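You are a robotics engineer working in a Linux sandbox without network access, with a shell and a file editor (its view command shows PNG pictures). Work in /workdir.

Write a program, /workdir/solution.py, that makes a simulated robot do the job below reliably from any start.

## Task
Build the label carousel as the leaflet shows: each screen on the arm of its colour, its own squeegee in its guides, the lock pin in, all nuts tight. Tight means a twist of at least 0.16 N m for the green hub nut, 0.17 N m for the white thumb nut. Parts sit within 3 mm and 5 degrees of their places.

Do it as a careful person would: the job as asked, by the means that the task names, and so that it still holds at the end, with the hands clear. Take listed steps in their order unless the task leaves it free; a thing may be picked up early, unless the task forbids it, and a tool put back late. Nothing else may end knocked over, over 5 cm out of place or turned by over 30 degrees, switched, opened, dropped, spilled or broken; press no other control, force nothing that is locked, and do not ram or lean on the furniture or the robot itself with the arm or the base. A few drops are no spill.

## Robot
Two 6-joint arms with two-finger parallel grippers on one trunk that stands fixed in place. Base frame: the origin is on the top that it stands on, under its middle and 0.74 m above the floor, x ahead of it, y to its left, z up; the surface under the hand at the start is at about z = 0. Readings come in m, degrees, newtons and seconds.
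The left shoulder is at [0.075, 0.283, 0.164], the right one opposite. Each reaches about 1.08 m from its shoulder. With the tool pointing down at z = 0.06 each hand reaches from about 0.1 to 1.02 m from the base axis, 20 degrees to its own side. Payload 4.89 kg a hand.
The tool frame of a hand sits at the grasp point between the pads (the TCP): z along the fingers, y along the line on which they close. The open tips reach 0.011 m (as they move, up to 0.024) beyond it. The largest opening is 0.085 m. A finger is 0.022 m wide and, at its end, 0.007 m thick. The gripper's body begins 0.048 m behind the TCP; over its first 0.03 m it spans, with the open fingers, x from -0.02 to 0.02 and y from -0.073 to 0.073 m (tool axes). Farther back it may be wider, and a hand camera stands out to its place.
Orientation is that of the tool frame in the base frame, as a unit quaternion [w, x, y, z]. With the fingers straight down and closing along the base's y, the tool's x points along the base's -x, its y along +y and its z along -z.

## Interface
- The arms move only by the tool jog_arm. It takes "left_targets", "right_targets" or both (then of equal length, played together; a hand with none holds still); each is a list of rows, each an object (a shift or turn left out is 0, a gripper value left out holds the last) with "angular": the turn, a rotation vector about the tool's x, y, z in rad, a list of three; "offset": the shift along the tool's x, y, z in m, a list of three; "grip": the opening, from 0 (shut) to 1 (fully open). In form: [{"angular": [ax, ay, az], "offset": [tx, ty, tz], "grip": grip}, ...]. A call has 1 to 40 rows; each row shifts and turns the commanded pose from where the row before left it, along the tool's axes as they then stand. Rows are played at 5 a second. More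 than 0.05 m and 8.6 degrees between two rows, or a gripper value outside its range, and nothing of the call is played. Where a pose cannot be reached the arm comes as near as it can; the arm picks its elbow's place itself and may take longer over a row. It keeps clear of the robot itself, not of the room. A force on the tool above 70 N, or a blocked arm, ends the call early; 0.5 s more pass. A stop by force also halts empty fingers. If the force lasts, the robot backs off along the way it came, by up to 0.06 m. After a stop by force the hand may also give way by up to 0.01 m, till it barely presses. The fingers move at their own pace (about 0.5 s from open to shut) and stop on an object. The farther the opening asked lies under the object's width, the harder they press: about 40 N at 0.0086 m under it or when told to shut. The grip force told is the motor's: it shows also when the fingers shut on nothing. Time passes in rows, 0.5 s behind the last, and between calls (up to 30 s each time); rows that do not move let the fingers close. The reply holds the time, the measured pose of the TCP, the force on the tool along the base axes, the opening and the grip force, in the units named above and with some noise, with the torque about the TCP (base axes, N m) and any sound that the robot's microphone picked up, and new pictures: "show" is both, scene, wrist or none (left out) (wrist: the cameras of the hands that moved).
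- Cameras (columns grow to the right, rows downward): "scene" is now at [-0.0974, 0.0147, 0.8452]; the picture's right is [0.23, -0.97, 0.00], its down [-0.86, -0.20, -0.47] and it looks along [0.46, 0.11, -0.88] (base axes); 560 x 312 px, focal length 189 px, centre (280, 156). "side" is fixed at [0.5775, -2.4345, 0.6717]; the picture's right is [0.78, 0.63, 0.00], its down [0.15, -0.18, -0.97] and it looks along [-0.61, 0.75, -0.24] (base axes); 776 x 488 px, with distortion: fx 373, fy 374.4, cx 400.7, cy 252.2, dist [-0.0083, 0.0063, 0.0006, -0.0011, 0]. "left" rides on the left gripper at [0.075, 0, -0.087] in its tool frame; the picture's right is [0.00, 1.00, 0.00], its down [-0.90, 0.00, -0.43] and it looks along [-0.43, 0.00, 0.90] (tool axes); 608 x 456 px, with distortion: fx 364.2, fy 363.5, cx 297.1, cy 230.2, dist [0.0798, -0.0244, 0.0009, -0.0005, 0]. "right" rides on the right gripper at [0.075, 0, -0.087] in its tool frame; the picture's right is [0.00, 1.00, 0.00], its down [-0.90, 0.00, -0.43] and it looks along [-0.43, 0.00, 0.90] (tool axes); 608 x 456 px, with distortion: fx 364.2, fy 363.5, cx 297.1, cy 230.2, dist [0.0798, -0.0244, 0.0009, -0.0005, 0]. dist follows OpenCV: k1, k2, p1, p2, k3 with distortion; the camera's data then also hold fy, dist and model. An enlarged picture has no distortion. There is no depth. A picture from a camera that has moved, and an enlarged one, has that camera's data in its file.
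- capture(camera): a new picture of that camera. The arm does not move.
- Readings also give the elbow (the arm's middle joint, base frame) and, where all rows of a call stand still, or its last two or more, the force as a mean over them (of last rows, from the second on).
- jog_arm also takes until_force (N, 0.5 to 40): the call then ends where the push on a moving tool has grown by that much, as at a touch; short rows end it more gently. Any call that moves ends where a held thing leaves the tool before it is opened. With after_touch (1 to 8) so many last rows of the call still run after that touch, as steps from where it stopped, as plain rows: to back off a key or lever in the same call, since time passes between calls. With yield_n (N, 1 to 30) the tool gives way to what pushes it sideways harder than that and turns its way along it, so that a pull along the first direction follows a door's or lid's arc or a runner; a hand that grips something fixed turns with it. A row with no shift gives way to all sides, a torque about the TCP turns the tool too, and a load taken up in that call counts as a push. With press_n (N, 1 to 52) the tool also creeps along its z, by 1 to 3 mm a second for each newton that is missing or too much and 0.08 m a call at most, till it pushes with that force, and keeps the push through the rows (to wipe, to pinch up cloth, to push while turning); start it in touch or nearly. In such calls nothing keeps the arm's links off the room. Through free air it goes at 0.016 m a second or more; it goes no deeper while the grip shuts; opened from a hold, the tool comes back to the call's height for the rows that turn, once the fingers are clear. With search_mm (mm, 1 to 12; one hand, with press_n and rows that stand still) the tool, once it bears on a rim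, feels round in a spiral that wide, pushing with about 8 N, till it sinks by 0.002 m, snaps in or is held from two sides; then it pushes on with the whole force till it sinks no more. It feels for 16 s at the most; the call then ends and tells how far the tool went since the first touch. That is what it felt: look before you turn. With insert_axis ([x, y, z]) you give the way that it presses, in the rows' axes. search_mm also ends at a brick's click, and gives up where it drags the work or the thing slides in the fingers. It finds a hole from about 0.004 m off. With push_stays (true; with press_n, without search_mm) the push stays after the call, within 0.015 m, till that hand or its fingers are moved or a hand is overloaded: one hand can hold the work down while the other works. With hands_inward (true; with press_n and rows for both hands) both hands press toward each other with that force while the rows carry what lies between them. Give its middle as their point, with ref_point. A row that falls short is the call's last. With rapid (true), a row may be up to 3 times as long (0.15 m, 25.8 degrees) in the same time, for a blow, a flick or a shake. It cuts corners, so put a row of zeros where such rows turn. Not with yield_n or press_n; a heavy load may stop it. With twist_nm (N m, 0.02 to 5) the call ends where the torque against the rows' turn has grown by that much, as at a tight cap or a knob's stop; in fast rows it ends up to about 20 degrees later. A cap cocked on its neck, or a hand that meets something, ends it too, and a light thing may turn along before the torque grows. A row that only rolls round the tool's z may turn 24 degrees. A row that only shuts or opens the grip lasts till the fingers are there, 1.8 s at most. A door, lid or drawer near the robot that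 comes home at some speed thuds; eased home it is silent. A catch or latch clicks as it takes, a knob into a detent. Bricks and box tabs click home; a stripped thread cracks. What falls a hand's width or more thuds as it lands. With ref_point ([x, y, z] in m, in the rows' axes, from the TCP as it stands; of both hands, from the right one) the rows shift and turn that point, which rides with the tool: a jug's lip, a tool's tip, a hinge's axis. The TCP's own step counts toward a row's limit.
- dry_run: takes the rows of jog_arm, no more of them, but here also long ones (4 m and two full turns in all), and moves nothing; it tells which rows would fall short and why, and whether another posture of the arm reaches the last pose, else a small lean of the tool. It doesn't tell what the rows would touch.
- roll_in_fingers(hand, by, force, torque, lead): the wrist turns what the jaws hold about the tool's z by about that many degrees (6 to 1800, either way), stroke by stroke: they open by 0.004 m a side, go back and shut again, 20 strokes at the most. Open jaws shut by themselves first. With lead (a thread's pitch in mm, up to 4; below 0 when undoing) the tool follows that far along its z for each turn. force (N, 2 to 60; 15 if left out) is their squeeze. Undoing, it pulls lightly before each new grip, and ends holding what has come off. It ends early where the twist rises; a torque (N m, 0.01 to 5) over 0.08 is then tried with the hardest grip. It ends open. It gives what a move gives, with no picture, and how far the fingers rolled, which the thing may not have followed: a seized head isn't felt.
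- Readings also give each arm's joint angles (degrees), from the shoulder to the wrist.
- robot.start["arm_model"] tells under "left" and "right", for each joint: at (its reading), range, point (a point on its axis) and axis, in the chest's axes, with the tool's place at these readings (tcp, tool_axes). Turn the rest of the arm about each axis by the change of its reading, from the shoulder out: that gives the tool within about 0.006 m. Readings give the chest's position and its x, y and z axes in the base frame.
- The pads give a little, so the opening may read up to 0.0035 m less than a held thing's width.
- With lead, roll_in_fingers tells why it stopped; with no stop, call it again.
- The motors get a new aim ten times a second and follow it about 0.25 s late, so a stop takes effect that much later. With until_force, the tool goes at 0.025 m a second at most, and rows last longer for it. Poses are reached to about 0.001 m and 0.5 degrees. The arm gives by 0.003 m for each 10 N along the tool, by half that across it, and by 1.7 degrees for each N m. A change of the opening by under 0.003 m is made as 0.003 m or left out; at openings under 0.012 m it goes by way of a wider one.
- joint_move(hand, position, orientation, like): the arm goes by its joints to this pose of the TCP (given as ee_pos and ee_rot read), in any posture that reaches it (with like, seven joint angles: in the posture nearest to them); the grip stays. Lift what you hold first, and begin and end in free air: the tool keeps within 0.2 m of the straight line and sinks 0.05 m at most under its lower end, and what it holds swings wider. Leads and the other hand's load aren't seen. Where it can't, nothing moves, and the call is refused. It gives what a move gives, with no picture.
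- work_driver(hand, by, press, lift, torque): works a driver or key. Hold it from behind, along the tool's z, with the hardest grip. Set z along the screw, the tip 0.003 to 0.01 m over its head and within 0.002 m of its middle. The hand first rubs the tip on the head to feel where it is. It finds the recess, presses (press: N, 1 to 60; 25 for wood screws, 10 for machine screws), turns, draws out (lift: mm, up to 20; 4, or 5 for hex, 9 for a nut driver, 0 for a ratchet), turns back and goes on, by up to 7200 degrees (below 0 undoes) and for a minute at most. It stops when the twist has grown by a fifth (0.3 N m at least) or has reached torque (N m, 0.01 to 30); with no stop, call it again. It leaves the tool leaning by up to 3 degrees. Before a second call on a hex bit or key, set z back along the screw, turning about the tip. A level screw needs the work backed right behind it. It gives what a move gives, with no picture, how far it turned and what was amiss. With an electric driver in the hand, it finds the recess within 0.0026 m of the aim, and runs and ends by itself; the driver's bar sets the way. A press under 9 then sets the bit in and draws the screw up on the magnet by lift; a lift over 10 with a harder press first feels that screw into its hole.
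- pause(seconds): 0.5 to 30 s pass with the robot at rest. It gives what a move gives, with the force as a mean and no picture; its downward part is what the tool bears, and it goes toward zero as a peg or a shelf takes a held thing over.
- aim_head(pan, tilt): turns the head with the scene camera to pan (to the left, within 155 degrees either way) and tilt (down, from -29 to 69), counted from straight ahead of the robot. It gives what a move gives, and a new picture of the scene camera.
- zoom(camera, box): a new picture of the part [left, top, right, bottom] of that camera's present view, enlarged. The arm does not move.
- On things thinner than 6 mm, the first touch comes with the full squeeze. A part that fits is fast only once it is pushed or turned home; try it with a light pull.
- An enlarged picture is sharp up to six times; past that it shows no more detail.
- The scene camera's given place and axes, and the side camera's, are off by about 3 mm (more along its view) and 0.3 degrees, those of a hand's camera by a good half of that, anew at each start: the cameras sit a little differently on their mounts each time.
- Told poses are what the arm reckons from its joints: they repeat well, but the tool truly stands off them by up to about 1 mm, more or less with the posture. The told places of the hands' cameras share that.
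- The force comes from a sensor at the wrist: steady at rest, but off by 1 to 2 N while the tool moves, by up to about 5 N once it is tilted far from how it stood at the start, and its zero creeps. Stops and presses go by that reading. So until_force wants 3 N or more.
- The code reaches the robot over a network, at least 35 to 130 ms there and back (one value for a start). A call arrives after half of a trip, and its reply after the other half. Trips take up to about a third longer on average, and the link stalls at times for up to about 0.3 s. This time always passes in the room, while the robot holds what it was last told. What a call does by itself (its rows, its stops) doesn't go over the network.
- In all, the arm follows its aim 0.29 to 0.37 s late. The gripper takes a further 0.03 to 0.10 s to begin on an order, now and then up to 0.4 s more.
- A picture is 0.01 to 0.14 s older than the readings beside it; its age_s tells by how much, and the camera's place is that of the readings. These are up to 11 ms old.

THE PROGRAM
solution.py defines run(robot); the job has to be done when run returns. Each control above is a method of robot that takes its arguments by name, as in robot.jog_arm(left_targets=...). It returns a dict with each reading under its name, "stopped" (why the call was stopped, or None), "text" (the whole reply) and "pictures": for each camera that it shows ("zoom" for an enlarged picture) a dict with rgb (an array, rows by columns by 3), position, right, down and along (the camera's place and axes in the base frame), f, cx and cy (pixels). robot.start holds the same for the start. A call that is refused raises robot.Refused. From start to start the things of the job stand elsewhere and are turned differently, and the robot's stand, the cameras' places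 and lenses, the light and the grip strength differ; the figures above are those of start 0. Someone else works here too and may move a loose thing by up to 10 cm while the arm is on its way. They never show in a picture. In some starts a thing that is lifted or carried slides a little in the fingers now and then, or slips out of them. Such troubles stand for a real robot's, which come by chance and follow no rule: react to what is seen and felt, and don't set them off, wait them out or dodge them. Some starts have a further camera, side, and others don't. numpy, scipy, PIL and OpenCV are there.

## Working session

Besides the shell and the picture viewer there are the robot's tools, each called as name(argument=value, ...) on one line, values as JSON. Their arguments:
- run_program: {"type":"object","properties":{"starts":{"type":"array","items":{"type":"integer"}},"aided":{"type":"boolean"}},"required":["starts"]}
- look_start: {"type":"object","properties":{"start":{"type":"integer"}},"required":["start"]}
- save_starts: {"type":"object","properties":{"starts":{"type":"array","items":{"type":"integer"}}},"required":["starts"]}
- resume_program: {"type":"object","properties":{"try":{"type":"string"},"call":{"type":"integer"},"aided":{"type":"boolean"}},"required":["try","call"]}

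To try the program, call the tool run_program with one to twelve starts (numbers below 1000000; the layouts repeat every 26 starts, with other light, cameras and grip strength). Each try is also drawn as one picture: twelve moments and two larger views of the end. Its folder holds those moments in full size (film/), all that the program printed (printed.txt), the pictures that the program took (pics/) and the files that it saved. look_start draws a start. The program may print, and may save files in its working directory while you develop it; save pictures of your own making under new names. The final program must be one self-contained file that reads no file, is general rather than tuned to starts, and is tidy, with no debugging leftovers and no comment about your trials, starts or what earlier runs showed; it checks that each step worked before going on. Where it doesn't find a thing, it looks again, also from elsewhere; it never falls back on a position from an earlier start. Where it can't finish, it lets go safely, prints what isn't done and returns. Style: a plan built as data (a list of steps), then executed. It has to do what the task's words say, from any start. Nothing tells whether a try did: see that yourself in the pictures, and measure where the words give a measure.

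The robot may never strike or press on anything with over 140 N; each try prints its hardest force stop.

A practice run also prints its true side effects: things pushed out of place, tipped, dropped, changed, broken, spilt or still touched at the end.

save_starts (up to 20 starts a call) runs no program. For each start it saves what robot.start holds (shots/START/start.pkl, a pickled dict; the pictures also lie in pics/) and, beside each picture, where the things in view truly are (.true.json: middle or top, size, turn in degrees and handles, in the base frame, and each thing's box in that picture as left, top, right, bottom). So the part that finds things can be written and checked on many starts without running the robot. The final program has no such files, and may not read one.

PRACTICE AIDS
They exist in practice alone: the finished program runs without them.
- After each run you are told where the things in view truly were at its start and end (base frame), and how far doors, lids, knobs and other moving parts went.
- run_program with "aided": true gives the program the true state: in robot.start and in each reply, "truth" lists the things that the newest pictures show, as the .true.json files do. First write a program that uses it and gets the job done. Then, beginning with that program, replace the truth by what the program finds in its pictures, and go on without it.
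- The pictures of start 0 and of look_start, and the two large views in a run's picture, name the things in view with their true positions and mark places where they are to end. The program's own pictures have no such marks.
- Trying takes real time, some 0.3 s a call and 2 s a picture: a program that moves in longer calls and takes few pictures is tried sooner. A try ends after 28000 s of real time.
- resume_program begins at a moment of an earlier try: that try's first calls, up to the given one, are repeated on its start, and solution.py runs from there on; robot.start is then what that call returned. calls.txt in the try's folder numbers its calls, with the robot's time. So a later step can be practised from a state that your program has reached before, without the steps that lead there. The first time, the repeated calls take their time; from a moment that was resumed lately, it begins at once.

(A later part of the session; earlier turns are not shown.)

```bash
cd /workdir && cat src/00_head.py src/15_kit.py src/20_arm.py
```

```text
"""Build the label carousel from its kit with two arms and their hand cameras.

Parts are described as a few boxes and cylinders.  The same description serves to
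find them in pictures, to measure them by their edges, and to plan moves round them.
The job itself is the list PLAN near the end of the file.
"""
import itertools
import re
from collections import Counter, namedtuple
from copy import copy
from dataclasses import dataclass
from functools import cache

import cv2
import numpy as np
from scipy import fft
from scipy.spatial.transform import Rotation

MM = 1e-3
DEG = np.pi / 180
UP = np.array([0.0, 0.0, 1.0])


class Trouble(Exception):
    """A step did not go as it should; it may be tried again."""


# ---------------------------------------------------------------- poses (4 x 4 matrices)

def shift(x=0.0, y=0.0, z=0.0):
    pose = np.eye(4)
    pose[:3, 3] = x, y, z
    return pose


def turn(axis, angle):
    """Rotation about the x, y or z axis."""
    i, j = {"x": (1, 2), "y": (2, 0), "z": (0, 1)}[axis]
    pose = np.eye(4)
    pose[i, i] = pose[j, j] = np.cos(angle)
    pose[j, i] = np.sin(angle)
    pose[i, j] = -pose[j, i]
    return pose


def flat(x, y, yaw=0.0, z=0.0):
    """Pose of something that stands level."""
    return shift(x, y, z) @ turn("z", yaw)


def twist(six):
    """Pose from a shift and a rotation vector."""
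    pose = shift(*six[:3])
    pose[:3, :3] = Rotation.from_rotvec(six[3:]).as_matrix()
    return pose


def untwist(pose):
    return np.r_[pose[:3, 3], Rotation.from_matrix(pose[:3, :3]).as_rotvec()]


def inverse(pose):
    back = np.eye(4)
    back[:3, :3] = pose[:3, :3].T
    back[:3, 3] = -pose[:3, :3].T @ pose[:3, 3]
    return back


def apply(pose, points):
    return np.asarray(points) @ pose[:3, :3].T + pose[:3, 3]


def yaw_of(pose):
    return np.arctan2(pose[1, 0], pose[0, 0])


def lean_of(pose):
    """Angle between a pose's z axis and the vertical, upward."""
    return np.arccos(np.clip(pose[2, 2], -1, 1))


def wrap(angle):
    return (angle + np.pi) % (2 * np.pi) - np.pi


def norm(vectors):
    return np.sqrt(np.einsum("...i,...i", vectors, vectors))


def unit(vectors):
    return vectors / np.maximum(norm(vectors), 1e-12)[..., None]


def raised(pose, height):
    return shift(z=height) @ pose


def apart(a, b):
    """Level distance between two poses."""
    return float(norm(a[:2, 3] - b[:2, 3]))


# ---------------------------------------------------------------- the kit

# A place for the pads: its point on the resting part, the lowest the tips may go and the width (in mm),
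# the hand's heading and its leans from the vertical (in degrees), and how much it is disliked.
Grip = namedtuple("Grip", "x y floor width heading leans cost", defaults=(0, (0, 12, 24, 36), 0.0))
SPARE = 1.0  # a grip that is disliked this much serves only to get a part out of an awkward place
# A way to lie on the bench: the part's pose over a level frame, the height at which it is searched for,
# how many turns look the same (0: all), where it can be gripped and, if the part cannot be mounted from
# there, the rest into which it is turned next.
Rest = namedtuple("Rest", "pose level symmetry grips then", defaults=(None,))
Kind = namedtuple("Kind", "shape symmetry rests")  # a part is laid out in its first rest; it may fall into the others


def spare(x, y, floor, width, heading=0):
    return Grip(x, y, floor, width, heading, (0, 15, 30, 43, 55), SPARE)


def upright(solids, level, symmetry, grips, spacing=1.5, profile=None):
    return Kind(Shape(solids, spacing * MM, profile), symmetry, [Rest(np.eye(4), level * MM, symmetry, grips)])


def tipped(angle, height):
    """The pose of a part that is turned about its y axis (degrees), with its origin at a height (mm)."""
    return shift(z=height * MM) @ turn("y", angle * DEG)


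def toppling(kind, pose, level, symmetry, grips):
    """The kind with a further rest, from which it is turned into its last one."""
    return kind._replace(rests=[*kind.rests, Rest(pose, level * MM, symmetry, grips, kind.rests[-1])])


def on_ledge(rest, height):
    return rest._replace(pose=raised(rest.pose, height), level=rest.level + height)


def washer(radius, colour):
    solids = [disc(0, 0, radius, 0, 8, colour), disc(0, 0, 6.4, 8, 8)]
    grips = [Grip(0, 0, 1.5, 2 * radius, 0, (0, 12, 24)), spare(0, 0, 1.5, 2 * radius)]
    return upright(solids, 8, 0, grips, spacing=1)


def knurled_nut(radius, neck, insert, bore, colour):
    solids = [disc(0, 0, neck, 0, 5, colour, 0.3), disc(0, 0, radius - 0.3, 5, 14.1, colour, 0.3),
              disc(0, 0, insert, 15, 15, "brass", 2), disc(0, 0, bore, 15, 15, "dark", 2),
              disc(0, 0, neck, 0, 0, trust=2), disc(0, 0, bore, 0, 0, trust=2)]
    profile = Shape([disc(0, 0, neck, 0, 5), disc(0, 0, neck, 0, 0, trust=0.7),
                     disc(0, 0, radius - 0.3, 5, 14.5), disc(0, 0, radius - 0.3, 5, 5, trust=0.7)], MM)
    width = 2 * radius
    nut = upright(solids, 15, 0, [Grip(0, 0, 4.5, width), spare(0, 0, 2, width)], 1, profile)
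    nut = toppling(nut, tipped(90, radius), radius + 4, 1, [spare(x, 0, radius - 10.5, width) for x in (10, 18)])
    return toppling(nut, tipped(180, 15), 13, 0, [spare(x, 0, 1.5, width) for x in (0, 18 - radius)])


def screen(colour):
    """A screen, with its origin where the spindle will be."""
    solids = [box(31, 78, -12, 12, 0, 16, colour), box(78, 87, -42, 42, 0, 16, "wood"),
              box(169, 178, -42, 42, 0, 16, "wood"), box(87, 169, -42, -33, 0, 16, "wood"),
              box(87, 169, 33, 42, 0, 16, "wood"), box(86, 170, -34, 34, 0, 2, trust=0),
              disc(40, 0, 3.35, 16, 16, trust=2), disc(60, 0, 3.35, 16, 16, trust=2)]
    solids += [box(x - 1.5, x + 1.5, side * 22, side * 33, 16, 27, trust=0.3)
               for x in (153.2, 167.8) for side in (-1, 1)]
    grips = [Grip(x, 0, 3, 24, 0, cost=cost) for x, cost in ((63, 0), (55, 0.2), (46, 0.5))]
    grips += [spare(x, 0, 3, 24) for x in (42, 62)] + [spare(116, y, 5, 9) for y in (-37.5, 37.5)]
    grips += [spare(x, y, 5, 9, 90) for x, y in ((82.5, -28), (82.5, 28), (173.5, 0))]
    on_end = toppling(upright(solids, 16, 1, grips, spacing=2), tipped(90, 178), 100, 1, [spare(19, 0, 112, 24)])
    return toppling(on_end, tipped(185.5, 13), 27, 1, [spare(-x, 0, 4, 24) for x in (45, 63)])


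def squeegee(colour):
    """A squeegee stands in its rack; one that has fallen lies on its face, or leans on its head or its end."""
    shape = Shape([box(-2, 2, -25, 25, 30, 44, colour, 0), box(-5, 5, -31.5, 31.5, 8, 54),
                   box(-2, 2, -31.5, 31.5, 0, 8, trust=0)])
    lying = Rest(shift(z=5 * MM) @ turn("y", np.pi / 2), 10 * MM, 1,
                 [Grip(40, 0, 1.5, 63, 0, (45, 54)), *(spare(x, 0, 1.5, 63) for x in (14, 30, 46)),
                  *(spare(27, y, 1.5, 54, 90) for y in (-22, 0, 22))])
    standing = Rest(np.eye(4), 54 * MM, 2, [Grip(0, 0, 33, 63), Grip(0, 0, 38, 10, 90, cost=0.9),
                                            *(spare(0, y, 36, 10, 90) for y in (-28, -16, 16, 28))])
    others = [Rest(pose, level * MM, symmetry, [Grip(-11.5, y, level - 26, width, 0, (55,), SPARE)], lying)
              for pose, level, symmetry, y, width in ((shift(z=54 * MM) @ turn("x", np.pi), 48, 2, 0, 63),
                                                      (shift(z=31.5 * MM) @ turn("x", np.pi / 2), 63, 1, -27, 54))]
    return Kind(shape, 2, [standing, lying, *others])


COLOURS = ("yellow", "red", "blue", "black")  # the rotor's arms, a quarter turn apart
LOCK = 25.5  # x and y of the lock pin's hole, in the rotor and in the base

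BASE = upright(
    [box(-50, 172, -50, 50, 0, 9, "slate", 0.4), box(98, 158, -13, 13, 9, 45.5, "slate", 0.4),
     disc(0, 0, 15, 9, 46, "slate"), disc(0, 0, 6, 46, 79.5), disc(0, 0, 4, 79.5, 93, trust=0.5),
     disc(0, 0, 3, 94.5, 94.5), disc(LOCK, LOCK, 7, 9, 53, "slate"), disc(LOCK, LOCK, 3.4, 53, 53, trust=2),
     disc(108, 0, 3, 45.5, 53), disc(148, 0, 3, 45.5, 53)],
    9, 1, [Grip(110, 0, 20, 26, 0)], spacing=2)
ROTOR = upright(
    [disc(0, 0, 48, 0, 8, "metal", 0.4), disc(0, 0, 12, 8, 20, "metal"), disc(0, 0, 6.25, 20, 20, trust=2),
     disc(LOCK, LOCK, 3.45, 8, 8, "dark", 2)]
    + [quarter_turned(solid, k) for k, colour in enumerate(COLOURS) for solid in (
        box(30, 77, -15, 15, 0, 8, "metal"), box(15, 30, -9, 9, 8, 8, colour), box(66, 75, -13, 13, 8, 8, colour),
        disc(40, 0, 3, 8, 24, trust=0.4), disc(60, 0, 3, 8, 33, trust=0.4))],
    8, 1, [Grip(0, 0, 9.5, 23, 22.5 + 45 * k, (0, 12, 24)) for k in range(4)], spacing=2)
PLATEN = upright([box(-40, 40, -28, 28, 0, 12, "white"), disc(-20, 0, 3.5, 12, 12, trust=2),
                  disc(20, 0, 3.5, 12, 12, trust=2)],
                 12, 2, [Grip(0, 0, 2, 56), spare(0, 0, 2, 80, 90), *(spare(x, 0, 2, 56) for x in (-26, 0, 26))])
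PIN = Kind(
    Shape([disc(0, 0, 5, 4, 9, "orange", 0), disc(0, 0, 7, 0, 16, trust=0.5), disc(0, 0, 7, 0, 0, trust=1.5),
           disc(0, 0, 6, 16, 17, trust=0.5), disc(0, 0, 3, -17, 0, trust=0.6), disc(0, 0, 1.9, -19, -17, trust=0),
           disc(0, 0, 1.9, -19, -19)], MM),
    0, [Rest(shift(z=7 * MM) @ turn("y", -np.pi / 2), 7 * MM, 1,
             [Grip(-12, 0, 1.5, 14, 0, (0, 24, 45, 54)), *(spare(x, 0, 1.5, 14) for x in (-19, -9, 1)),
              *(spare(1, y, 1.5, 36, 90) for y in (-6, 0, 6))])])
PIN = toppling(PIN, tipped(-180, 17), 17, 0, [spare(x, 0, 1.5, 14) for x in (0, -10.5)])
KINDS = {"base": BASE, "rotor": ROTOR, "platen": PLATEN, "lock pin": PIN,
         "bearing ring": washer(16, "brass"), "collar": washer(13, "white"),
         "hub nut": knurled_nut(17, 8, 6.4, 4.25, "green"), "thumb nut": knurled_nut(12, 7, 5.4, 3.25, "white"),
         **{f"{colour} screen": screen(colour) for colour in COLOURS},
         **{f"{colour} squeegee": squeegee(colour) for colour in COLOURS}}

SCREENS = [KINDS[f"{colour} screen"].shape for colour in COLOURS]
SQUEEGEES = {f"{colour} squeegee" for colour in COLOURS}
BLADE = np.array(list(itertools.product((-2, 2), range(-28, 29, 4), [3]))) * MM  # on a squeegee's blade
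STENCIL = np.array(list(itertools.product(range(100, 149, 3), range(-24, 25, 4), [1]))) * MM  # on a screen's mesh

# The work place, in the frame of the squeegee rack, which is screwed to the bench.
SLOTS = (-51, -17, 17, 51)
RACK = upright([box(x - 5, x + 5, -31.5, 31.5, 28, 60, colour)
                for x, colour in zip(SLOTS, ("red", "black", "yellow", "blue"))], 60, 1, [])
BENCH = (-557 * MM, 290 * MM), (-200 * MM, 600 * MM)  # x and y range in which parts can lie
MAT = (-430 * MM, 90 * MM), (-60 * MM, 540 * MM)  # and in which they may be laid down
TABLE = Shape([box(-1500, 1500, -1500, 1500, -100, 0)])
CLUTTER = Shape([box(-1500, 1500, -1500, 1500, -100, 40)])  # loose parts anywhere stay below this
WALLS = Shape([box(-1500, 500, 617, 900, -100, 1500), box(303, 600, -1500, 900, -100, 1500),
               box(-305, -205, 596, 620, 400, 505)])  # left wall, front wall, light switch
FIXTURES = [Shape([solid]) for solid in (
    box(-72, 72, -36, 36, 0, 28),  # the rack
    box(-126, -74, 374, 398, 0, 18),  # the pin's stand
    box(-161, -7, -198, -55, 0, 30),  # the neighbouring kit: tubes, starters, feet, box
    box(-220, -166, -600, -192, 0, 60), box(-274, -250, -600, -178, 0, 28), box(-145, 45, -750, -218, 0, 60))]
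LEAFLET = Shape([box(0.574 * low, 192, -210, 210, 0, high)  # it slopes back
                 for low, high in itertools.pairwise([*range(0, 106, 13), *range(130, 266, 27)])])
LEAFLET_STAND, OTHER_LEAFLET = flat(94 * MM, 279 * MM), flat(94 * MM, -376 * MM)  # this kit's one stands loose
PAGE, PAGE_SLOPE = Shape([box(0, 300, -210, 210, -1, 0)], 4 * MM), turn("y", -60 * DEG)
# ---------------------------------------------------------------- the arms' geometry

UPPER_ARM, FOREARM, SHOULDER_SIDE, WRIST_SIDE, WRIST_OUT, TOOL = 0.425, 0.392, 0.138, 0.134, 0.1, 0.242
FULL_OPENING = 0.085
# An arm is a row of capsules: three for the shoulder and upper arm, two for the elbow, three for the forearm and
# three for the wrist.  Each has a radius, and is covered by so many balls.  The hand comes after them.
LINK_RADII = np.array([72, 83, 50, 91, 65, 65, 42, 64, 42, 42, 42]) * MM
LINK_BALLS = [(link, t) for link, count in enumerate((4, 3, 12, 2, 3, 3, 11, 3, 6, 6, 7))
              for t in np.linspace(0, 1, count)]
ELBOW, FOREARMS, WRIST, HAND = 3, 5, 8, 11
FEET, FOOT_RADIUS = np.array([[0.06, -0.42], [0.06, 0.42]]), 0.103
ROBOT_FRAME = [
    *(Shape([disc(x, y, 76, 0, 246), disc(x, y, 95, 23, 87), disc(x, y, FOOT_RADIUS / MM, 33, 74)])
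      for x, y in FEET / MM),
    Shape([disc(0, 0, 52, 0, 90), box(-120, 76, -29, 29, 78, 108)]),  # the trunk
    Shape([disc(-13 * k, 0, 28, 108 + 55 * k, 165 + 55 * k) for k in range(12)]  # the slanting mast with the head
          + [box(-190, -50, -70, 70, 770, 920)])]
PARKING = {"left": np.array([80, -3, 24, 21, 90, 0]) * DEG, "right": np.array([-20, -5, 80, 75, 90, -20]) * DEG}
POINTING_DOWN = turn("y", np.pi)
CAMERA = shift(0.075, 0, -0.087) @ turn("y", -25.5 * DEG) @ turn("z", np.pi / 2)  # in the tool's frame


def tip_reach(opening):
    """How far the finger tips reach beyond the TCP; they swing forward as they shut."""
    return np.sqrt(0.0575 ** 2 - (opening / 2 - 0.0055) ** 2) - 0.0333


def finger_shape(opening):
    """The fingers as they block the hand camera's view, in the tool's frame."""
    w, tip = opening / 2 / MM, tip_reach(opening) / MM
    return Shape([box(-x, x, side * (w + y0), side * (w + y1), tip - z0, tip - z1) for side in (-1, 1)
                  for x, y0, y1, z0, z1 in ((12.2, -1.2, 8.5, 39, -1.2), (9, 7, 15, 45, 5), (16, -1, 35, 60, 38))])


def hand_balls(opening):
    """Rows of centre, radius and wanted clearance that cover the hand, in the tool's frame."""
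    opening = min(opening, FULL_OPENING)
    w, tip = opening / 2 / MM, tip_reach(opening) / MM
    half = [(x, w + 3.5, tip - z, 3.7, 0.6) for x in (-7.5, -2.5, 2.5, 7.5) for z in (4, 9, 15, 21, 27, 33)]
    half += [(x, w + y, tip, 0, 0.6) for x in (-11, 0, 11) for y in (0, 7)]
    half += [(x, w + 10, tip - z, 3.8, 1) for x in (-4, 4) for z in range(10, 41, 6)]
    half += [(x, w + y, tip - 49, 9, 3) for x in (-6, 6) for y in (7, 16, 25)]
    half += [(x, w + 25 + t * (36 - w), tip - 49 - t * (tip + 30), 13, 4) for x in (-7, 7) for t in (0.3, 0.65, 1)]
    half += [(0, 20, -68, 22, 4), (0, 30, -88, 22, 4), (-43, 8, -91, 17, 4), (-43, 8, -110, 17, 4)]
    rows = half + [(x, -y, z, r, c) for x, y, z, r, c in half]
    rows += [(0, 0, -118, 42, 4), (0, 0, -145, 40, 4), (52, 0, -115, 10, 4), (82, 0, -99, 24, 4)]
    return np.array(rows) * MM


def load_balls(shape, pose):
    """The same for a thing that is held at the given pose in the tool's frame."""
    points = apply(pose, shape.skin(np.clip(shape.radius / 4, 6 * MM, 16 * MM)))
    return np.c_[points, np.tile([0, -0.5 * MM], (len(points), 1))]


def segment_distances(points, ends):
    """Distances (poses, segments, points) from points (poses, points, 3) to segments (poses, segments, 2, 3)."""
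    start, way = ends[:, :, 0], ends[:, :, 1] - ends[:, :, 0]
    columns, length = points.transpose(0, 2, 1), norm(way)[..., None]
    along = (way @ columns - (way * start).sum(-1)[..., None]) / length
    squared = norm(points)[:, None] ** 2 - 2 * start @ columns + norm(start)[..., None] ** 2
    return np.sqrt(np.abs(squared - along ** 2 + (along - np.clip(along, 0, length)) ** 2))


class Chain:
    """Kinematics of one arm, elbow up and wrist outward.  The right arm mirrors the left."""

    def __init__(self, model, chest):
        foot = np.add(model["point"][0], chest)
        self.mirror = np.array([1.0, np.sign(foot[1]), 1.0])
        self.foot = foot * self.mirror
        self.low, self.high = np.delete(model["range"], 2, axis=0).T * DEG + [[4 * DEG], [-4 * DEG]]
        self.low[[2, 4]] = 14 * DEG, 20 * DEG  # keep away from the stretched elbow and wrist
        self.high[4] = 160 * DEG
        self.refused = []  # postures that the robot has said it cannot take

    @staticmethod
    def _plane(heading):
        c, s, zero = np.cos(heading), np.sin(heading), np.zeros_like(heading)
        return np.stack([c, s, zero], -1), np.stack([-s, c, zero], -1)

    def forward(self, joints):
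        """The capsules' end points (n, 11, 2, 3) and the tool's poses (n, 4, 4)."""
        q = np.atleast_2d(joints).T[..., None]
        out, side = self._plane(-q[0, :, 0])
        upper, fore, pitch = (np.sin(a) * out + np.cos(a) * UP for a in (q[1], q[1] + q[2], q[1] + q[2] - q[3]))
        ahead = np.cross(side, pitch)
        shoulder = self.foot - SHOULDER_SIDE * side
        elbow = shoulder + UPPER_ARM * upper
        bend = elbow + 0.131 * side
        wrist = bend + FOREARM * fore
        knuckle = wrist - 0.127 * side
        centre = knuckle + WRIST_OUT * ahead
        z = -np.sin(q[4]) * pitch - np.cos(q[4]) * side
        x = -np.cos(q[5]) * ahead + np.sin(q[5]) * np.cross(z, ahead)
        links = np.stack([self.foot - 0.04 * side, shoulder, shoulder - 0.005 * upper, shoulder + 0.045 * upper,
                          shoulder + 0.08 * upper, elbow - 0.08 * upper,
                          elbow - 0.034 * upper - 0.012 * side, elbow - 0.032 * upper - 0.012 * side,
                          elbow, bend - 0.008 * side, bend - 0.008 * side, bend - 0.008 * side + 0.065 * fore,
                          bend + 0.08 * fore, wrist - 0.08 * fore, wrist - 0.065 * fore, wrist, wrist, knuckle,
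                          knuckle - 0.02 * ahead, centre, centre - 0.02 * z, centre + 0.09 * z], 1)
        tools = np.tile(np.eye(4), (len(z), 1, 1))
        x, z = x * self.mirror, z * self.mirror
        tools[:, :3] = np.stack([x, np.cross(z, x), z, centre * self.mirror + TOOL * z], -1)
        return (links * self.mirror).reshape(len(z), -1, 2, 3), tools

    def solve(self, tools):
        """Joint angles (n, 6) for tool poses; not a number where there are none."""
        tools = np.reshape(tools, (-1, 4, 4))
        x, z = tools[:, :3, 0] * self.mirror, tools[:, :3, 2] * self.mirror
        centre = tools[:, :3, 3] * self.mirror - TOOL * z - self.foot
        with np.errstate(invalid="ignore"):
            heading = np.arctan2(centre[:, 1], centre[:, 0]) + np.arcsin(WRIST_SIDE / norm(centre[:, :2]))
            out, side = self._plane(heading)
            pitch = np.arctan2(-(z * out).sum(1), -z[:, 2])
            ahead = np.cos(pitch)[:, None] * out - np.sin(pitch)[:, None] * UP
            wrist = centre - WRIST_OUT * ahead
            r, h = (wrist * out).sum(1), wrist[:, 2]
            elbow = np.arccos((r * r + h * h - UPPER_ARM ** 2 - FOREARM ** 2) / (2 * UPPER_ARM * FOREARM))
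            lift = np.arctan2(r, h) - np.arctan2(FOREARM * np.sin(elbow), UPPER_ARM + FOREARM * np.cos(elbow))
            swing = np.arccos(-(z * side).sum(1))
        roll = np.arctan2((np.cross(ahead, x) * z).sum(1), -(ahead * x).sum(1))
        return np.c_[-wrap(heading), lift, elbow, lift + elbow - pitch, swing, roll]

    def margin(self, joints):
        """By what angle postures lie within the joints' ranges, with the wrist well ahead of the foot."""
        q = np.atleast_2d(joints)
        ahead = (UPPER_ARM * np.sin(q[:, 1]) + FOREARM * np.sin(q[:, 1] + q[:, 2])
                 + WRIST_OUT * np.cos(q[:, 1] + q[:, 2] - q[:, 3]))
        refused = [np.abs((q - posture) * [1, 1, 1, 0.6, 0.6, 0.2]).max(1) - 5 * DEG for posture in self.refused]
        return np.column_stack([q - self.low, self.high - q, (ahead - 0.06) / UPPER_ARM, *refused]).min(1)


# ---------------------------------------------------------------- clearance and paths

PLENTY = 0.04  # clearance beyond which nothing is measured
LINK_CLEARANCE = 8 * MM


class Space:
    """Where one arm can go, with a given hand, among (shape, pose) obstacles and the other arm."""

    def __init__(self, chain, hand, obstacles, other_arm):
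        self.chain, self.hand, self.other_arm = chain, hand, other_arm
        self.obstacles = [(shape, inverse(pose), apply(pose, shape.corners)) for shape, pose in obstacles]
        self.link, self.along = (np.array(column) for column in zip(*LINK_BALLS))
        self.radii = np.r_[LINK_RADII[self.link] + LINK_CLEARANCE, hand[:, 3] + hand[:, 4]]
        # The shoulder swings low over the bench, and cannot get past a tall thing there.
        self.swings = np.linspace(PARKING["left"][0], -np.pi, 66)
        shoulders = chain.forward(np.c_[self.swings, np.zeros((66, 5))])[0][:, 1, 0]
        gaps = [shape.distance(apply(back, shoulders)) for shape, back, corners in self.obstacles
                if 0.065 < corners[:, 2].max() < 0.15 and shape not in (*ROBOT_FRAME, CLUTTER)]
        gaps = np.min([*gaps, np.ones(66)], axis=0) - LINK_RADII[1] - LINK_CLEARANCE / 2
        self.passage = np.minimum.accumulate(gaps)

    def clearance(self, joints, berth=0.0):
        """Clearance to spare in each posture; the hand keeps a further berth from everything."""
        joints = np.atleast_2d(joints)
        passage = np.interp(-joints[:, 0], -self.swings, self.passage)
        spare = np.nan_to_num(np.minimum(self.chain.margin(joints) * UPPER_ARM, passage), nan=-1.0)
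        allowed = np.flatnonzero(spare > -PLENTY)
        for first in range(0, len(allowed), 100):
            batch = allowed[first:first + 100]
            spare[batch] = np.minimum(spare[batch], self._clearance(joints[batch], berth))
        return spare

    def _clearance(self, joints, berth):
        links, tools = self.chain.forward(joints)
        t = self.along[:, None]
        points = np.concatenate([links[:, self.link, 0] * (1 - t) + links[:, self.link, 1] * t,
                                 self.hand[:, :3] @ tools[:, :3, :3].transpose(0, 2, 1) + tools[:, None, :3, 3]], 1)
        link = np.r_[self.link, np.full(len(self.hand), HAND)]
        radii = self.radii + berth * (link == HAND)
        spare = np.full(points.shape[:2], PLENTY)
        centres = np.ascontiguousarray(np.moveaxis(points, 2, 0))
        low, high = centres - radii - PLENTY, centres + radii + PLENTY
        for shape, back, corners in self.obstacles:
            near = (link >= ELBOW) | (shape not in (*ROBOT_FRAME, CLUTTER))
            for axis in range(3):
                near = near & (low[axis] < corners[:, axis].max()) & (high[axis] > corners[:, axis].min())
            if near.any():
                gaps = shape.distance(apply(back, points[near])) - np.broadcast_to(radii, near.shape)[near]
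                spare[near] = np.minimum(spare[near], gaps)
        ends, thickness = self.other_arm
        for first, others, sizes in ((0, ends[None], thickness + 15 * MM),
                                     (WRIST + 1, links[:, :FOREARMS], LINK_RADII[:FOREARMS]),
                                     (HAND, links[:, FOREARMS:WRIST], LINK_RADII[FOREARMS:WRIST] - 4 * MM)):
            chosen = link >= first
            gaps = (segment_distances(points[:, chosen], others) - sizes[:, None]).min(1) - self.radii[chosen]
            spare[:, chosen] = np.minimum(spare[:, chosen], gaps - 6 * MM * (link[chosen] == HAND))
        return spare.min(1)

    def clear_lines(self, starts, ends, count, least=0.0):
        """Which straight moves of the tool keep more than the least clearance at so many points."""
        starts, ends = np.broadcast_arrays(np.reshape(starts, (-1, 4, 4)), np.reshape(ends, (-1, 4, 4)))
        first = self.chain.solve(starts)
        clear = self.clearance(first) > least
        for t in np.linspace(1, 0, count, endpoint=False):
            if clear.any():
                joints = self.chain.solve(starts[clear] * (1 - t) + ends[clear] * t)
                clear[clear] = (np.abs(joints - first[clear]).max(1) < 70 * DEG) & (self.clearance(joints) > least)
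        return clear


class Roadmap:
    """Ways through a space on which the hand keeps a berth, and the clearance stays over the least."""

    def __init__(self, space, berth, least=0.0):
        self.space, self.berth, self.least = space, berth, least

    def passable(self, a, b):
        """Whether the joints can go straight from a to b."""
        count = int(np.abs((b - a) * [1, 1, 1, 0.6, 0.6, 0.3]).max() / (0.35 * DEG + 2 * self.berth)) + 2
        between = np.linspace(a, b, count)
        return all((self.space.clearance(part, self.berth) > self.least).all() for part in (between[2::5], between))

    def path(self, start, goal):
        """Postures that lead from start to goal by straight moves of the joints, or None."""
        if self.passable(start, goal):
            return [start, goal]
        random = np.random.default_rng(0)
        trees = [[(start, None)], [(goal, None)]]
        low = np.maximum(np.minimum(start, goal) - 50 * DEG, self.space.chain.low)
        high = np.minimum(np.maximum(start, goal) + 50 * DEG, self.space.chain.high)
        for attempt in range(400):
            here, there = trees[attempt % 2], trees[1 - attempt % 2]
            aim = random.uniform(low, high)
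            if not self._grow(here, aim, 1):
                continue
            if self._grow(there, here[-1][0], 20) and np.allclose(there[-1][0], here[-1][0]):
                return self._shorten(self._branch(trees[0])[::-1] + self._branch(trees[1])[1:])
        return None

    def _grow(self, tree, aim, strides):
        """Extend a search tree from its nearest node toward aim; tell whether it grew."""
        node, size = int(np.argmin([norm(q - aim) for q, _ in tree])), len(tree)
        for _ in range(strides):
            q = tree[node][0]
            further = q + (aim - q) * min(1.0, 30 * DEG / max(norm(aim - q), 1e-9))
            if not self.passable(q, further):
                break
            tree.append((further, node))
            node = len(tree) - 1
            if np.allclose(further, aim):
                break
        return len(tree) > size

    @staticmethod
    def _branch(tree):
        postures, node = [], len(tree) - 1
        while node is not None:
            posture, node = tree[node]
            postures.append(posture)
        return postures

    def _shorten(self, postures):
        kept, i = [postures[0]], 0
        while i < len(postures) - 1:
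            i = next(j for j in range(len(postures) - 1, i, -1)
                     if j == i + 1 or self.passable(postures[i], postures[j]))
            kept.append(postures[i])
        return kept
```

```bash
cd /workdir && cat src/50_scene.py
```

```text
# ---------------------------------------------------------------- the work place: moving in it, searching it

BERTH = 10 * MM
LEDGES = (0.0, 30 * MM, 65 * MM)  # the heights about which a fallen part is searched for
TUMBLED = np.array([10 * MM, 10 * MM, 10 * MM, 5 * DEG, 5 * DEG, 15 * DEG])  # how far such a part's pose may be off
LEANING = np.array([10 * MM, 10 * MM, MM, 0.2 * DEG, 0.2 * DEG, 1.5 * DEG])  # how far the leaflet's page may be off


@dataclass(eq=False)
class Part:
    name: str
    pose: np.ndarray
    step: tuple = None  # the step that has put it on the carousel

    @property
    def shape(self):
        return KINDS[self.name].shape

    @property
    def rest(self):
        return max(KINDS[self.name].rests, key=lambda rest: rest.pose[2, :3] @ self.pose[2, :3])

    @property
    def racked(self):
        return self.rest is KINDS[self.name].rests[0] and self.name in SQUEEGEES

    @property
    def perched(self):
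        """Whether the part seems to lie or lean on something."""
        return np.abs(apply(self.pose - self.rest.pose, self.shape.corners)[:, 2]).max() > 2.5 * MM

    @property
    def middle(self):
        return apply(self.pose, self.shape.middle)

    @property
    def outline(self):
        return apply(self.pose, self.shape.surround)

    @property
    def skin(self):
        return apply(self.pose, self.shape.skin(5 * MM))


def aimed(point, distance, heading, lean):
    """The tool's pose in which its camera looks at a point."""
    tool = flat(0, 0, heading) @ POINTING_DOWN @ turn("y", lean)
    return shift(*point - apply(tool @ CAMERA, distance * UP)) @ tool


def around(point, radius):
    """The corners of a flat box round a point."""
    return point + radius * np.array(list(itertools.product((-1, 1), (-1, 1), (-0.3, 0.3))))


def distances(things, points):
    """How far each point is from the nearest of some (shape, pose) things."""
    return np.min([shape.distance(apply(inverse(pose), points)) for shape, pose in things], axis=0)


def ranked(entries):
    """The things of (merit, thing) entries, the best first."""
    return [thing for _, thing in sorted(entries, key=lambda entry: -entry[0])]


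def overlap(one, another):
    """Whether two parts would be in each other."""
    return any((distances([(a.shape, a.pose)], apply(b.pose, b.shape.centres)) < 2 * MM).any()
               for a, b in ((one, another), (another, one)))


def rivals(view, one, another):
    """Whether two parts of one colour and about one size would show in the same place of a picture."""
    sights = unit(np.array([one.middle, another.middle]) - view.eye) * norm(one.middle - view.eye)
    return (one.shape.solids[0].colour == another.shape.solids[0].colour
            and 0.7 < one.shape.radius / another.shape.radius < 1.4
            and norm(sights[0] - sights[1]) < 0.7 * one.shape.radius)


def wrong_way_up(view, pose, others):
    """Whether a screen's mesh belies its pose: only the upper side shows a stencil."""
    points = apply(pose, STENCIL)
    points = points[view.sees(points, others)]
    if abs(pose[2, 2]) < 0.7 or len(points) < 0.6 * len(STENCIL):
        return False
    tones = view.sample(view.tone, view.project(points[None])[0])[0]
    return (np.percentile(norm(tones - np.median(tones, 0)), 92) > 0.17) != (pose[2, 2] > 0)


def convincing(view, shape, found, others=(), expected=False):
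    """Whether a fit shows that the thing is really there; where it is expected, more of it may be hidden."""
    if shape in SCREENS and wrong_way_up(view, found.pose, others):
        return False
    error = colour_error(view, shape, found.pose, others, 0.0 if expected else np.inf)
    if shape.in_profile(apply(inverse(found.pose), view.eye)):  # faint, and much like any straight edges
        return expected and found.score > 0.45 and found.share > 0.35 and error < 1.1
    score = 0.55 if shape is BASE.shape else 0.68  # the base's grey edges are faint
    share = 0.45 if shape.radius < 0.06 else 0.3  # chance agrees sooner with a small outline
    return found.score > score and found.count > 25 and (expected or found.share > share) and error < 1.7


def page_contrast(view, pose):
    """How much lighter the picture is inside the page's near side than outside it."""
    inside, outside = (apply(pose, [[(x, PAGE.low[1] + y, 0) for x in np.arange(0.01, 0.12, 0.005) for y in offsets]])
                       for offsets in ((0.005, 0.01, 0.015), (-0.005, -0.015, -0.025)))
    return np.subtract(*(np.median(view.sample(view.tone, view.project(strip)[0])) for strip in (inside, outside)))


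class Scene:
    """What is known of the work place, and the two arms in it."""

    def __init__(self, robot, wanted):
        self.arms = [Arm(robot, "right"), Arm(robot, "left")]
        self.wanted, self.parts, self.room = wanted, [], None
        self.leaflets = [LEAFLET_STAND @ shift(-0.01, y) for y in (-0.08, 0.08)]  # until it has been seen
        self.adrift = False  # whether the carousel has been lost sight of
        self.last_seen = None  # where the part that went missing last was
        self.fallen = set()  # the names of parts that may lie anyhow
        self.unseen = Counter()  # the parts that the last search did not turn up
        self.mirages = []  # where the present search has followed a hunch
        self.failures, self.random = 0, np.random.default_rng(0)

    def whims(self, count):
        """Random costs that grow as tries at a step keep failing, so that other ways get their turn."""
        return self.random.random(count) * 0.3 * np.clip(self.failures - 1, 0, 4)

    # ---- getting about

    @property
    def clutter(self):
        """The height to keep above, which is more while it is not known where the base's spindle is."""
        return CLUTTER, shift(z=0.085 if self.adrift or "base" in self.missing() else 0.0)

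    def surroundings(self):
        """The large things, whose places are known only roughly."""
        large = [(shape, np.eye(4)) for shape in ROBOT_FRAME]
        if self.room is not None:
            large += [(WALLS, self.room)] + [(LEAFLET, self.room @ at) for at in (*self.leaflets, OTHER_LEAFLET)]
        return large

    def fixtures(self):
        return [] if self.room is None else [(shape, self.room) for shape in FIXTURES]

    def things(self, *without):
        """The fixtures and the parts that are in no hand."""
        without += tuple(arm.load for arm in self.arms)
        return self.fixtures() + [(part.shape, part.pose) for part in self.parts if part not in without]

    def other(self, arm):
        return self.arms[1 - self.arms.index(arm)]

    def space(self, arm, obstacles, opening=None):
        """The arm's space as things stand or, given an opening, with an empty hand and the other arm parked."""
        other = self.other(arm)
        links, tools = other.chain.forward(other.joints if opening is None else PARKING[other.side])
        ends = np.concatenate([links[0], apply(tools[0], [[[0, 0, -0.13], [0, 0, -0.04]]])])
        hand = hand_balls(arm.opening if opening is None else opening)
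        if arm.load and opening is None:
            hand = np.vstack([hand, load_balls(arm.load.shape, arm.load_pose)])
        return Space(arm.chain, hand, self.surroundings() + obstacles, (ends, np.r_[LINK_RADII, 0.11]))

    @staticmethod
    def parked(arm):
        return np.abs(arm.joints - PARKING[arm.side]).max() < 5 * DEG

    def park(self, arm):
        if not self.parked(arm):
            self._travel(arm, arm.chain.forward(PARKING[arm.side])[1][0])

    def use(self, arm):
        """Get the other arm out of this one's way."""
        if self.room is not None:
            self.park(self.other(arm))

    def travel(self, arm, goal):
        self.use(arm)
        self._travel(arm, goal)

    def spread(self, arm, opening):
        """Open or shut an empty hand, after getting it to where there is room for that."""
        self.use(arm)
        if opening > arm.opening + 3 * MM:
            near = self.space(arm, self.things() + [(TABLE, np.eye(4))])
            far = self.space(arm, self.things() + [self.clutter], opening)
            for pose in self._clear_of(arm.pose, near, far):
                arm.glide(pose)
                break
            else:
                self.park(arm)
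        arm.grip(opening)

    def _travel(self, arm, goal):
        """Rise clear of things, cross to above the goal and come down to it; in tight places, creep and feel."""
        near, far = (self.space(arm, self.things() + [floor]) for floor in ((TABLE, np.eye(4)), self.clutter))
        for _ in range(6):
            poses, options = self._open_way(arm, goal, near, far), {}
            if not poses:
                poses, options = self._narrow_way(arm, goal, near), {"until_force": 15}
            if not poses:
                break
            if arm.accepts(poses):
                return arm.reach(poses, **options)
        raise Trouble(f"the {arm.side} arm finds no free way")

    def _open_way(self, arm, goal, near, far):
        ends = zip(self._clear_of(arm.pose, near, far), self._clear_of(goal, near, far))
        for risen, above in itertools.islice(ends, 1):
            postures = Roadmap(far, BERTH).path(*arm.chain.solve([risen, above]))
            if postures:
                return line(arm.pose, risen) + [risen] + arm.sweep(postures) + line(above, goal, STRIDE / 2)
        return []

    @staticmethod
    def _narrow_way(arm, goal, near):
        ends = arm.chain.solve([arm.pose, goal])
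        here, there = near.clearance(ends)
        postures = there > -MM and Roadmap(near, 0.0, min(here, there, 3 * MM) - MM).path(*ends)
        return arm.sweep(postures) if postures else []

    @staticmethod
    def _clear_of(pose, near, far):
        """Poses, straight from the given one and the nearest first, that keep a berth from everything."""
        ways = [UP, -pose[:3, 2]] + [unit(np.array([x, y, z])) for z in (2, 0.5, -0.5)
                                     for x, y in itertools.product((-1, 0, 1), repeat=2) if x or y]
        least = max(-PLENTY, min(0.0, near.clearance(near.chain.solve(pose))[0]) - 0.5 * MM)
        for distance in np.arange(0, 0.2, 0.012):
            ends = np.array([shift(*distance * way) @ pose for way in ways])
            ends = ends[far.clearance(far.chain.solve(ends), BERTH) > 0]
            yield from ends[near.clear_lines(pose, ends, int(distance / (8 * MM)) + 1, least)]

    # ---- getting to know the room and the cameras

    def find_room(self):
        """Find the squeegee rack, which tells where the bench's walls and fixtures are."""
        arm = self.arms[0]
        for x, y, heading in ((0.45, 0.0, 0), (0.45, 0.1, -70), (0.4, -0.1, 70), (0.35, 0.05, 0), (0.5, -0.1, 0)):
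            self.travel(arm, flat(x, y, heading * DEG, 0.42) @ POINTING_DOWN @ turn("y", 15 * DEG))
            view = arm.look()
            for frame in candidates(view, RACK.shape, RACK.rests[0], np.array([0.2, -0.4]), np.array([0.8, 0.5]), 8):
                found = fit([view], RACK.shape, frame)
                if found.score > 0.6 and colour_error(view, RACK.shape, found.pose) < 1.3:
                    self.room = flat(*found.pose[:2, 3], yaw_of(found.pose))
                    return
        raise Trouble("the squeegee rack is not to be seen")

    def calibrate(self, arm):
        """Measure how the camera sits on the hand, by turning the hand over the rack."""
        space, views = self.space(arm, self.things(), FULL_OPENING), []
        self.use(arm)
        for y, z, heading in ((0, 0.26, -90), (0, 0.17, 0), (0.06, 0.26, 0), (0, 0.26, 90), (0, 0.17, 180),
                              (0, 0.17, -90), (0, 0.17, 90)):
            pose = self.room @ flat(0, y, heading * DEG, z) @ POINTING_DOWN
            if len(views) < 5 and space.clearance(arm.chain.solve(pose), BERTH)[0] > 0:
                self.travel(arm, pose)
                views.append(arm.look(apply(self.room, RACK.shape.corners)))
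        mount, found = calibrate(views, RACK.shape, self.room)
        if len(views) < 3 or found.score < 0.72:
            raise Trouble(f"the {arm.side} camera cannot be checked on the rack")
        arm.mount = mount
        if not self.parts:
            self.room = flat(*found.pose[:2, 3], yaw_of(found.pose))
            self.parts = [Part(f"{solid.colour} squeegee", self.room @ shift(solid.centre[0], 0, 6 * MM))
                          for solid in RACK.shape.solids]

    def overlook(self, poses, points=None):
        """Views from those of the poses that an arm can get to."""
        for pose in poses:
            for arm in sorted(self.arms, key=self.parked)[:1 if any(arm.load for arm in self.arms) else 2]:
                if self.space(arm, self.things() + [self.clutter]).clearance(arm.chain.solve(pose), BERTH)[0] > 0:
                    self.travel(arm, pose)
                    yield arm.look(points)
                    break

    def find_leaflet(self):
        """The leaflet stands loose: measure where, by the near corner of its pale page."""
        stands = [self.room @ LEAFLET_STAND @ shift(y=y) for y in np.arange(-0.1, 0.101, 0.0125)]
        for view in self.overlook(self.room @ flat(-0.03, y, heading * DEG, 0.42) @ POINTING_DOWN @ turn("y", 15 * DEG)
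                                  for y, heading in ((0.07, 0), (0.0, 0), (0.14, 0), (0.07, 60), (0.07, -60))):
            fits = [fit([view], PAGE, stand @ PAGE_SLOPE, 12 * MM, LEANING, stand) for stand in stands]
            found = max(fits, key=lambda found: found.count * page_contrast(view, found.pose))
            if found.score > 0.6 and found.count > 80 and page_contrast(view, found.pose) > 0.05:
                self.leaflets = [inverse(self.room) @ found.pose @ inverse(PAGE_SLOPE)]
                return

    # ---- finding the parts

    def missing(self):
        return self.wanted - Counter(part.name for part in self.parts)

    def forget(self, part, why):
        """Give up what was known of a part, so that it is searched for again."""
        self.parts.remove(part)
        self.last_seen = part.middle * [1, 1, 0]
        raise Trouble(f"the {part.name} {why}")

    def bench(self, spacing, area=BENCH):
        """Points all over the bench where a part could lie."""
        x, y = (np.arange(low + spacing / 2, high, spacing) for low, high in area)
        points = apply(self.room, list(itertools.product(x, y, [8 * MM])))
        return points[distances(self.surroundings(), points) > 0]

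    def lookouts(self, cells, distance):
        """Poses from which a camera overlooks the bench, each with its arm and the cells that it sees."""
        poses = np.array([aimed(point, distance, heading * DEG, lean * DEG) for point in self.bench(0.14)
                          for heading in range(-135, 181, 45) for lean in (24, 4)])
        screens = self.surroundings() + [(part.shape, part.pose) for part in self.parts if part.step]
        for arm in self.arms:
            space = self.space(arm, self.things() + [self.clutter], FULL_OPENING)
            postures = arm.chain.solve(poses)
            free = space.clearance(postures, BERTH) > 15 * MM
            for links, pose in zip(arm.chain.forward(postures[free])[0], poses[free]):
                camera = pose @ CAMERA
                local = apply(inverse(camera), cells)
                across, down = np.abs(local[:, 0]) / local[:, 2], local[:, 1] / local[:, 2]
                seen = (across < 0.68) & (down > -0.5) & ((down < 0.06) | ((across < 0.2) & (down < 0.45)))
                for shape, at in screens:
                    seen[seen] = ~shape.hides(apply(inverse(at), camera[:3, 3]), apply(inverse(at), cells[seen]))
                sights = cells[seen] + np.linspace(0.2, 0.8, 6)[:, None, None] * (camera[:3, 3] - cells[seen])
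                gaps = segment_distances(sights, np.concatenate([links[:WRIST], space.other_arm[0]])[None])
                seen[seen] = gaps.min((0, 1)) > 0.075
                yield arm, pose, seen

    def at_hand(self, step):
        return [part for part in self.parts if part.name == step.part and (not part.step or part.step is step)]

    def survey(self, distance, names):
        """Look over the bench from a distance, until the named parts are found or all of it has been seen."""
        if not self.missing().keys() & names:
            return
        cells = self.bench(0.03)
        interest = np.ones(len(cells))
        if self.last_seen is not None:
            interest = 0.02 + np.exp(-(norm(cells - self.last_seen) / 0.12) ** 2)
        arms, poses, seen = zip(*self.lookouts(cells, distance))
        busy = np.array([not self.parked(arm) for arm in arms])
        while self.missing().keys() & names and (np.array(seen) @ interest).any():
            best = int(np.argmax(np.array(seen) @ interest / (2 - busy + self.whims(len(seen)))))
            arm, busy = arms[best], np.array([arm is arms[best] for arm in arms])
            interest[seen[best]] = 0
            try:
                self.travel(arm, poses[best])
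            except Trouble:
                continue
            if arm.opening < FULL_OPENING - 5 * MM:
                arm.grip(FULL_OPENING)
            self.inspect(arm, arm.look(), apply(self.room, [[*corner, 0] for corner in zip(*BENCH)])[:, :2])

    def search(self, step):
        """Look for the missing parts, from other places each time round; the step needs its own."""
        if not self.at_hand(step) or self.missing() - self.unseen:
            self.mirages = []
            for name in SQUEEGEES & self.missing().keys():
                self.look_round(Part(name, shift(*self.last_seen)))
            for distance in (0.44, 0.3, 0.37):
                self.survey(distance, self.wanted)
            self.unseen = self.missing()
        if not self.at_hand(step):  # it may have fallen over, or have been taken for another of the small parts
            self.fallen.add(step.part)
            self.parts = [part for part in self.parts if part.step or part.shape.radius > 0.03]
            raise Trouble(f"the {step.part} is not to be seen")

    def borne(self, part, others):
        """Whether a part could stay where it is: on the bench, or lying or leaning on one of the others."""
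        return not part.perched or (part.skin[:, 2].min() > -2 * MM and distances(others, part.skin).min() < 5 * MM)

    def locate(self, view, part, others, fitter=best_fit):
        """Fit a loose part as lying plainly on the bench or, if it has fallen and that shows better, anyhow."""
        found = fitter([view], part.shape, part.pose, others=others)
        if part.name in self.fallen:
            freer = fitter([view], part.shape, found.pose, spread=TUMBLED, others=others)
            if freer.score > found.score + (-0.02 if part.perched else 0.05):
                return freer if self.borne(Part(part.name, freer.pose), self.things(part)) else found
        return found

    def landing(self, view, part):
        """Where a part first meets something when it sinks along the line of sight."""
        sight = (view.eye - part.middle) / (view.eye - part.middle)[2]
        shifts = np.outer(np.arange(90, -1, -1) * MM - (part.pose - part.rest.pose)[2, 3], sight)
        gaps = distances(self.things(), apply(part.pose, part.shape.skin(10 * MM)) + shifts[:-1, None]).min(1)
        return Part(part.name, shift(*shifts[np.append(gaps < 0.5 * MM, True).argmax()]) @ part.pose)

    def sightings(self, view, name, area):
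        """Where the outline and colour of a part show in a picture.  One that has fallen may lie on other things."""
        shape, _, rests = KINDS[name]
        for rest, ledge in itertools.product(rests, LEDGES) if name in self.fallen else [(rests[0], 0.0)]:
            for pose in candidates(view, shape, on_ledge(rest, ledge), *area, 14):
                if colour_error(view, shape, pose) < 2.2:
                    if not ledge:
                        yield Part(name, pose)
                    landed = name in self.fallen and self.landing(view, Part(name, pose))
                    if landed and landed.perched and abs(landed.pose - pose)[2, 3] < 25 * MM:
                        yield landed

    def guesses(self, view, name, area):
        """Where a part may lie by the look of a picture: each guess with its merit."""
        for guess in self.sightings(view, name, area):
            heart = apply(guess.pose, [guess.shape.middle, guess.shape.solids[0].centre]) + 4 * MM * UP
            if distances(self.surroundings() + self.fixtures(), heart).min() > -6 * MM:
                found = self.locate(view, guess, (), fit)
                guess.pose, error = found.pose, colour_error(view, guess.shape, found.pose)
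                if found.score > 0.45 and found.share > 0.25 and error < 1.8:
                    yield found.score - 0.2 * error - 0.1 * guess.perched, guess

    def clashes(self, view, guess):
        return [part for part in self.parts if overlap(guess, part) or rivals(view, guess, part)]

    def admits(self, view, guess):
        """Whether a guess is of a missing part, and clashes at most with much smaller loose ones."""
        return guess.name in self.missing() and all(
            not part.step and part.shape.radius < 0.7 * guess.shape.radius for part in self.clashes(view, guess))

    def prove(self, view, group):
        """Take in the best of some rival guesses that a close view bears out.  Else tell those that it leaves open."""
        proven, hunches = [], []
        for guess in group:
            if guess.perched and any(merit > 0.78 for merit, _ in proven):
                continue
            others = self.things(*self.clashes(view, guess)) + [(shape, np.eye(4)) for shape in ROBOT_FRAME]
            found = self.locate(view, guess, others)
            guess.pose = found.pose
            if self.borne(guess, others) and self.admits(view, guess):
                doubtful = guess.name in SQUEEGEES
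                if not doubtful and convincing(view, guess.shape, found, others):
                    proven.append((found.score - 0.1 * guess.perched, guess))
                elif (doubtful or guess.shape.profile) and convincing(view, guess.shape, found, others, expected=True):
                    hunches.append((found.share - 0.2 * guess.perched, guess))
        if not proven:
            return hunches
        best = ranked(proven)[0]
        self.parts = [part for part in self.parts if part not in self.clashes(view, best)] + [best]
        return []

    def look_aslant(self, hunch):
        """Look at a face of what seems to be a nut on its rim; its neck may be on either side."""
        self.mirages.append(hunch.middle)
        axis = yaw_of(hunch.pose @ inverse(hunch.rest.pose))
        slants = (aimed(hunch.middle, distance, axis + heading * DEG, -15 * DEG)
                  for distance in (0.25, 0.35) for heading in (0, 180, 25, 205, -25, 155))
        for view in itertools.islice(self.overlook(slants, around(hunch.middle, 0.035)), 1):
            self.prove(view, [hunch, Part(hunch.name, hunch.pose @ shift(z=20 * MM) @ turn("x", np.pi))])

    def look_round(self, hunch):
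        """Look from several sides at where a squeegee seems to have fallen: it may lean anyhow."""
        self.mirages.append(hunch.middle)
        self.fallen.add(hunch.name)
        shape, others, first = hunch.shape, self.things(), self.random.uniform(0, 360)
        sides = (flat(*hunch.middle[:2], (first + heading) * DEG) @ aimed([0.06, 0, 0.04], distance, 0, lean * DEG)
                 for distance, lean in ((0.3, -15), (0.4, 0)) for heading in (0, 90, 180, 270, 45, 135, 225, 315))
        views = list(itertools.islice(self.overlook(sides, around(hunch.middle, 0.1)), 4))
        poses = tumble(views, shape.halves[1], shape.solids[0].colour, hunch.middle, self.random) if views else []
        proven = []
        for pose in poses[:12]:
            found = fit(views, shape, pose @ shift(*-shape.centres[1]), spread=TUMBLED, others=others)
            pose = max((found.pose, found.pose @ shift(*2 * shape.centres[1]) @ turn("x", np.pi)),
                       key=lambda pose: blade_shows(views, shape, pose, others) + 0.1 * pose[2, 2])
            part = max((Part(hunch.name, pose), Part(hunch.name, pose @ turn("z", np.pi))),
                       key=lambda part: part.rest.pose[2, :3] @ part.pose[2, :3])
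            self.note("round", found, part, views)
            borne = self.borne(part, [*others, (TABLE, np.eye(4))])
            if found.score > 0.62 and found.share > 0.33 and borne and self.admits(views[0], part):
                proven.append((found.score, part))
        self.parts += ranked(proven)[:1]

    def inspect(self, arm, view, area):
        """Look for the missing parts in a picture, and enlarge what looks like one to be sure."""
        guesses, hunches = ranked(guess for name in self.missing() for guess in self.guesses(view, name, area)), []
        while guesses := [guess for guess in guesses if self.admits(view, guess)]:
            group = [guess for guess in guesses if rivals(view, guesses[0], guess)][:6]
            guesses = [guess for guess in guesses if guess not in group]
            hunches += self.prove(arm.look(np.vstack([guess.outline for guess in group])), group)
        fresh = (hunch for hunch in ranked(hunches) if self.admits(view, hunch)
                 and all(norm(hunch.middle - mirage) > 0.8 * hunch.shape.radius for mirage in self.mirages))
        for hunch in itertools.islice(fresh, 2):
            (self.look_round if hunch.name in SQUEEGEES else self.look_aslant)(hunch)
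```

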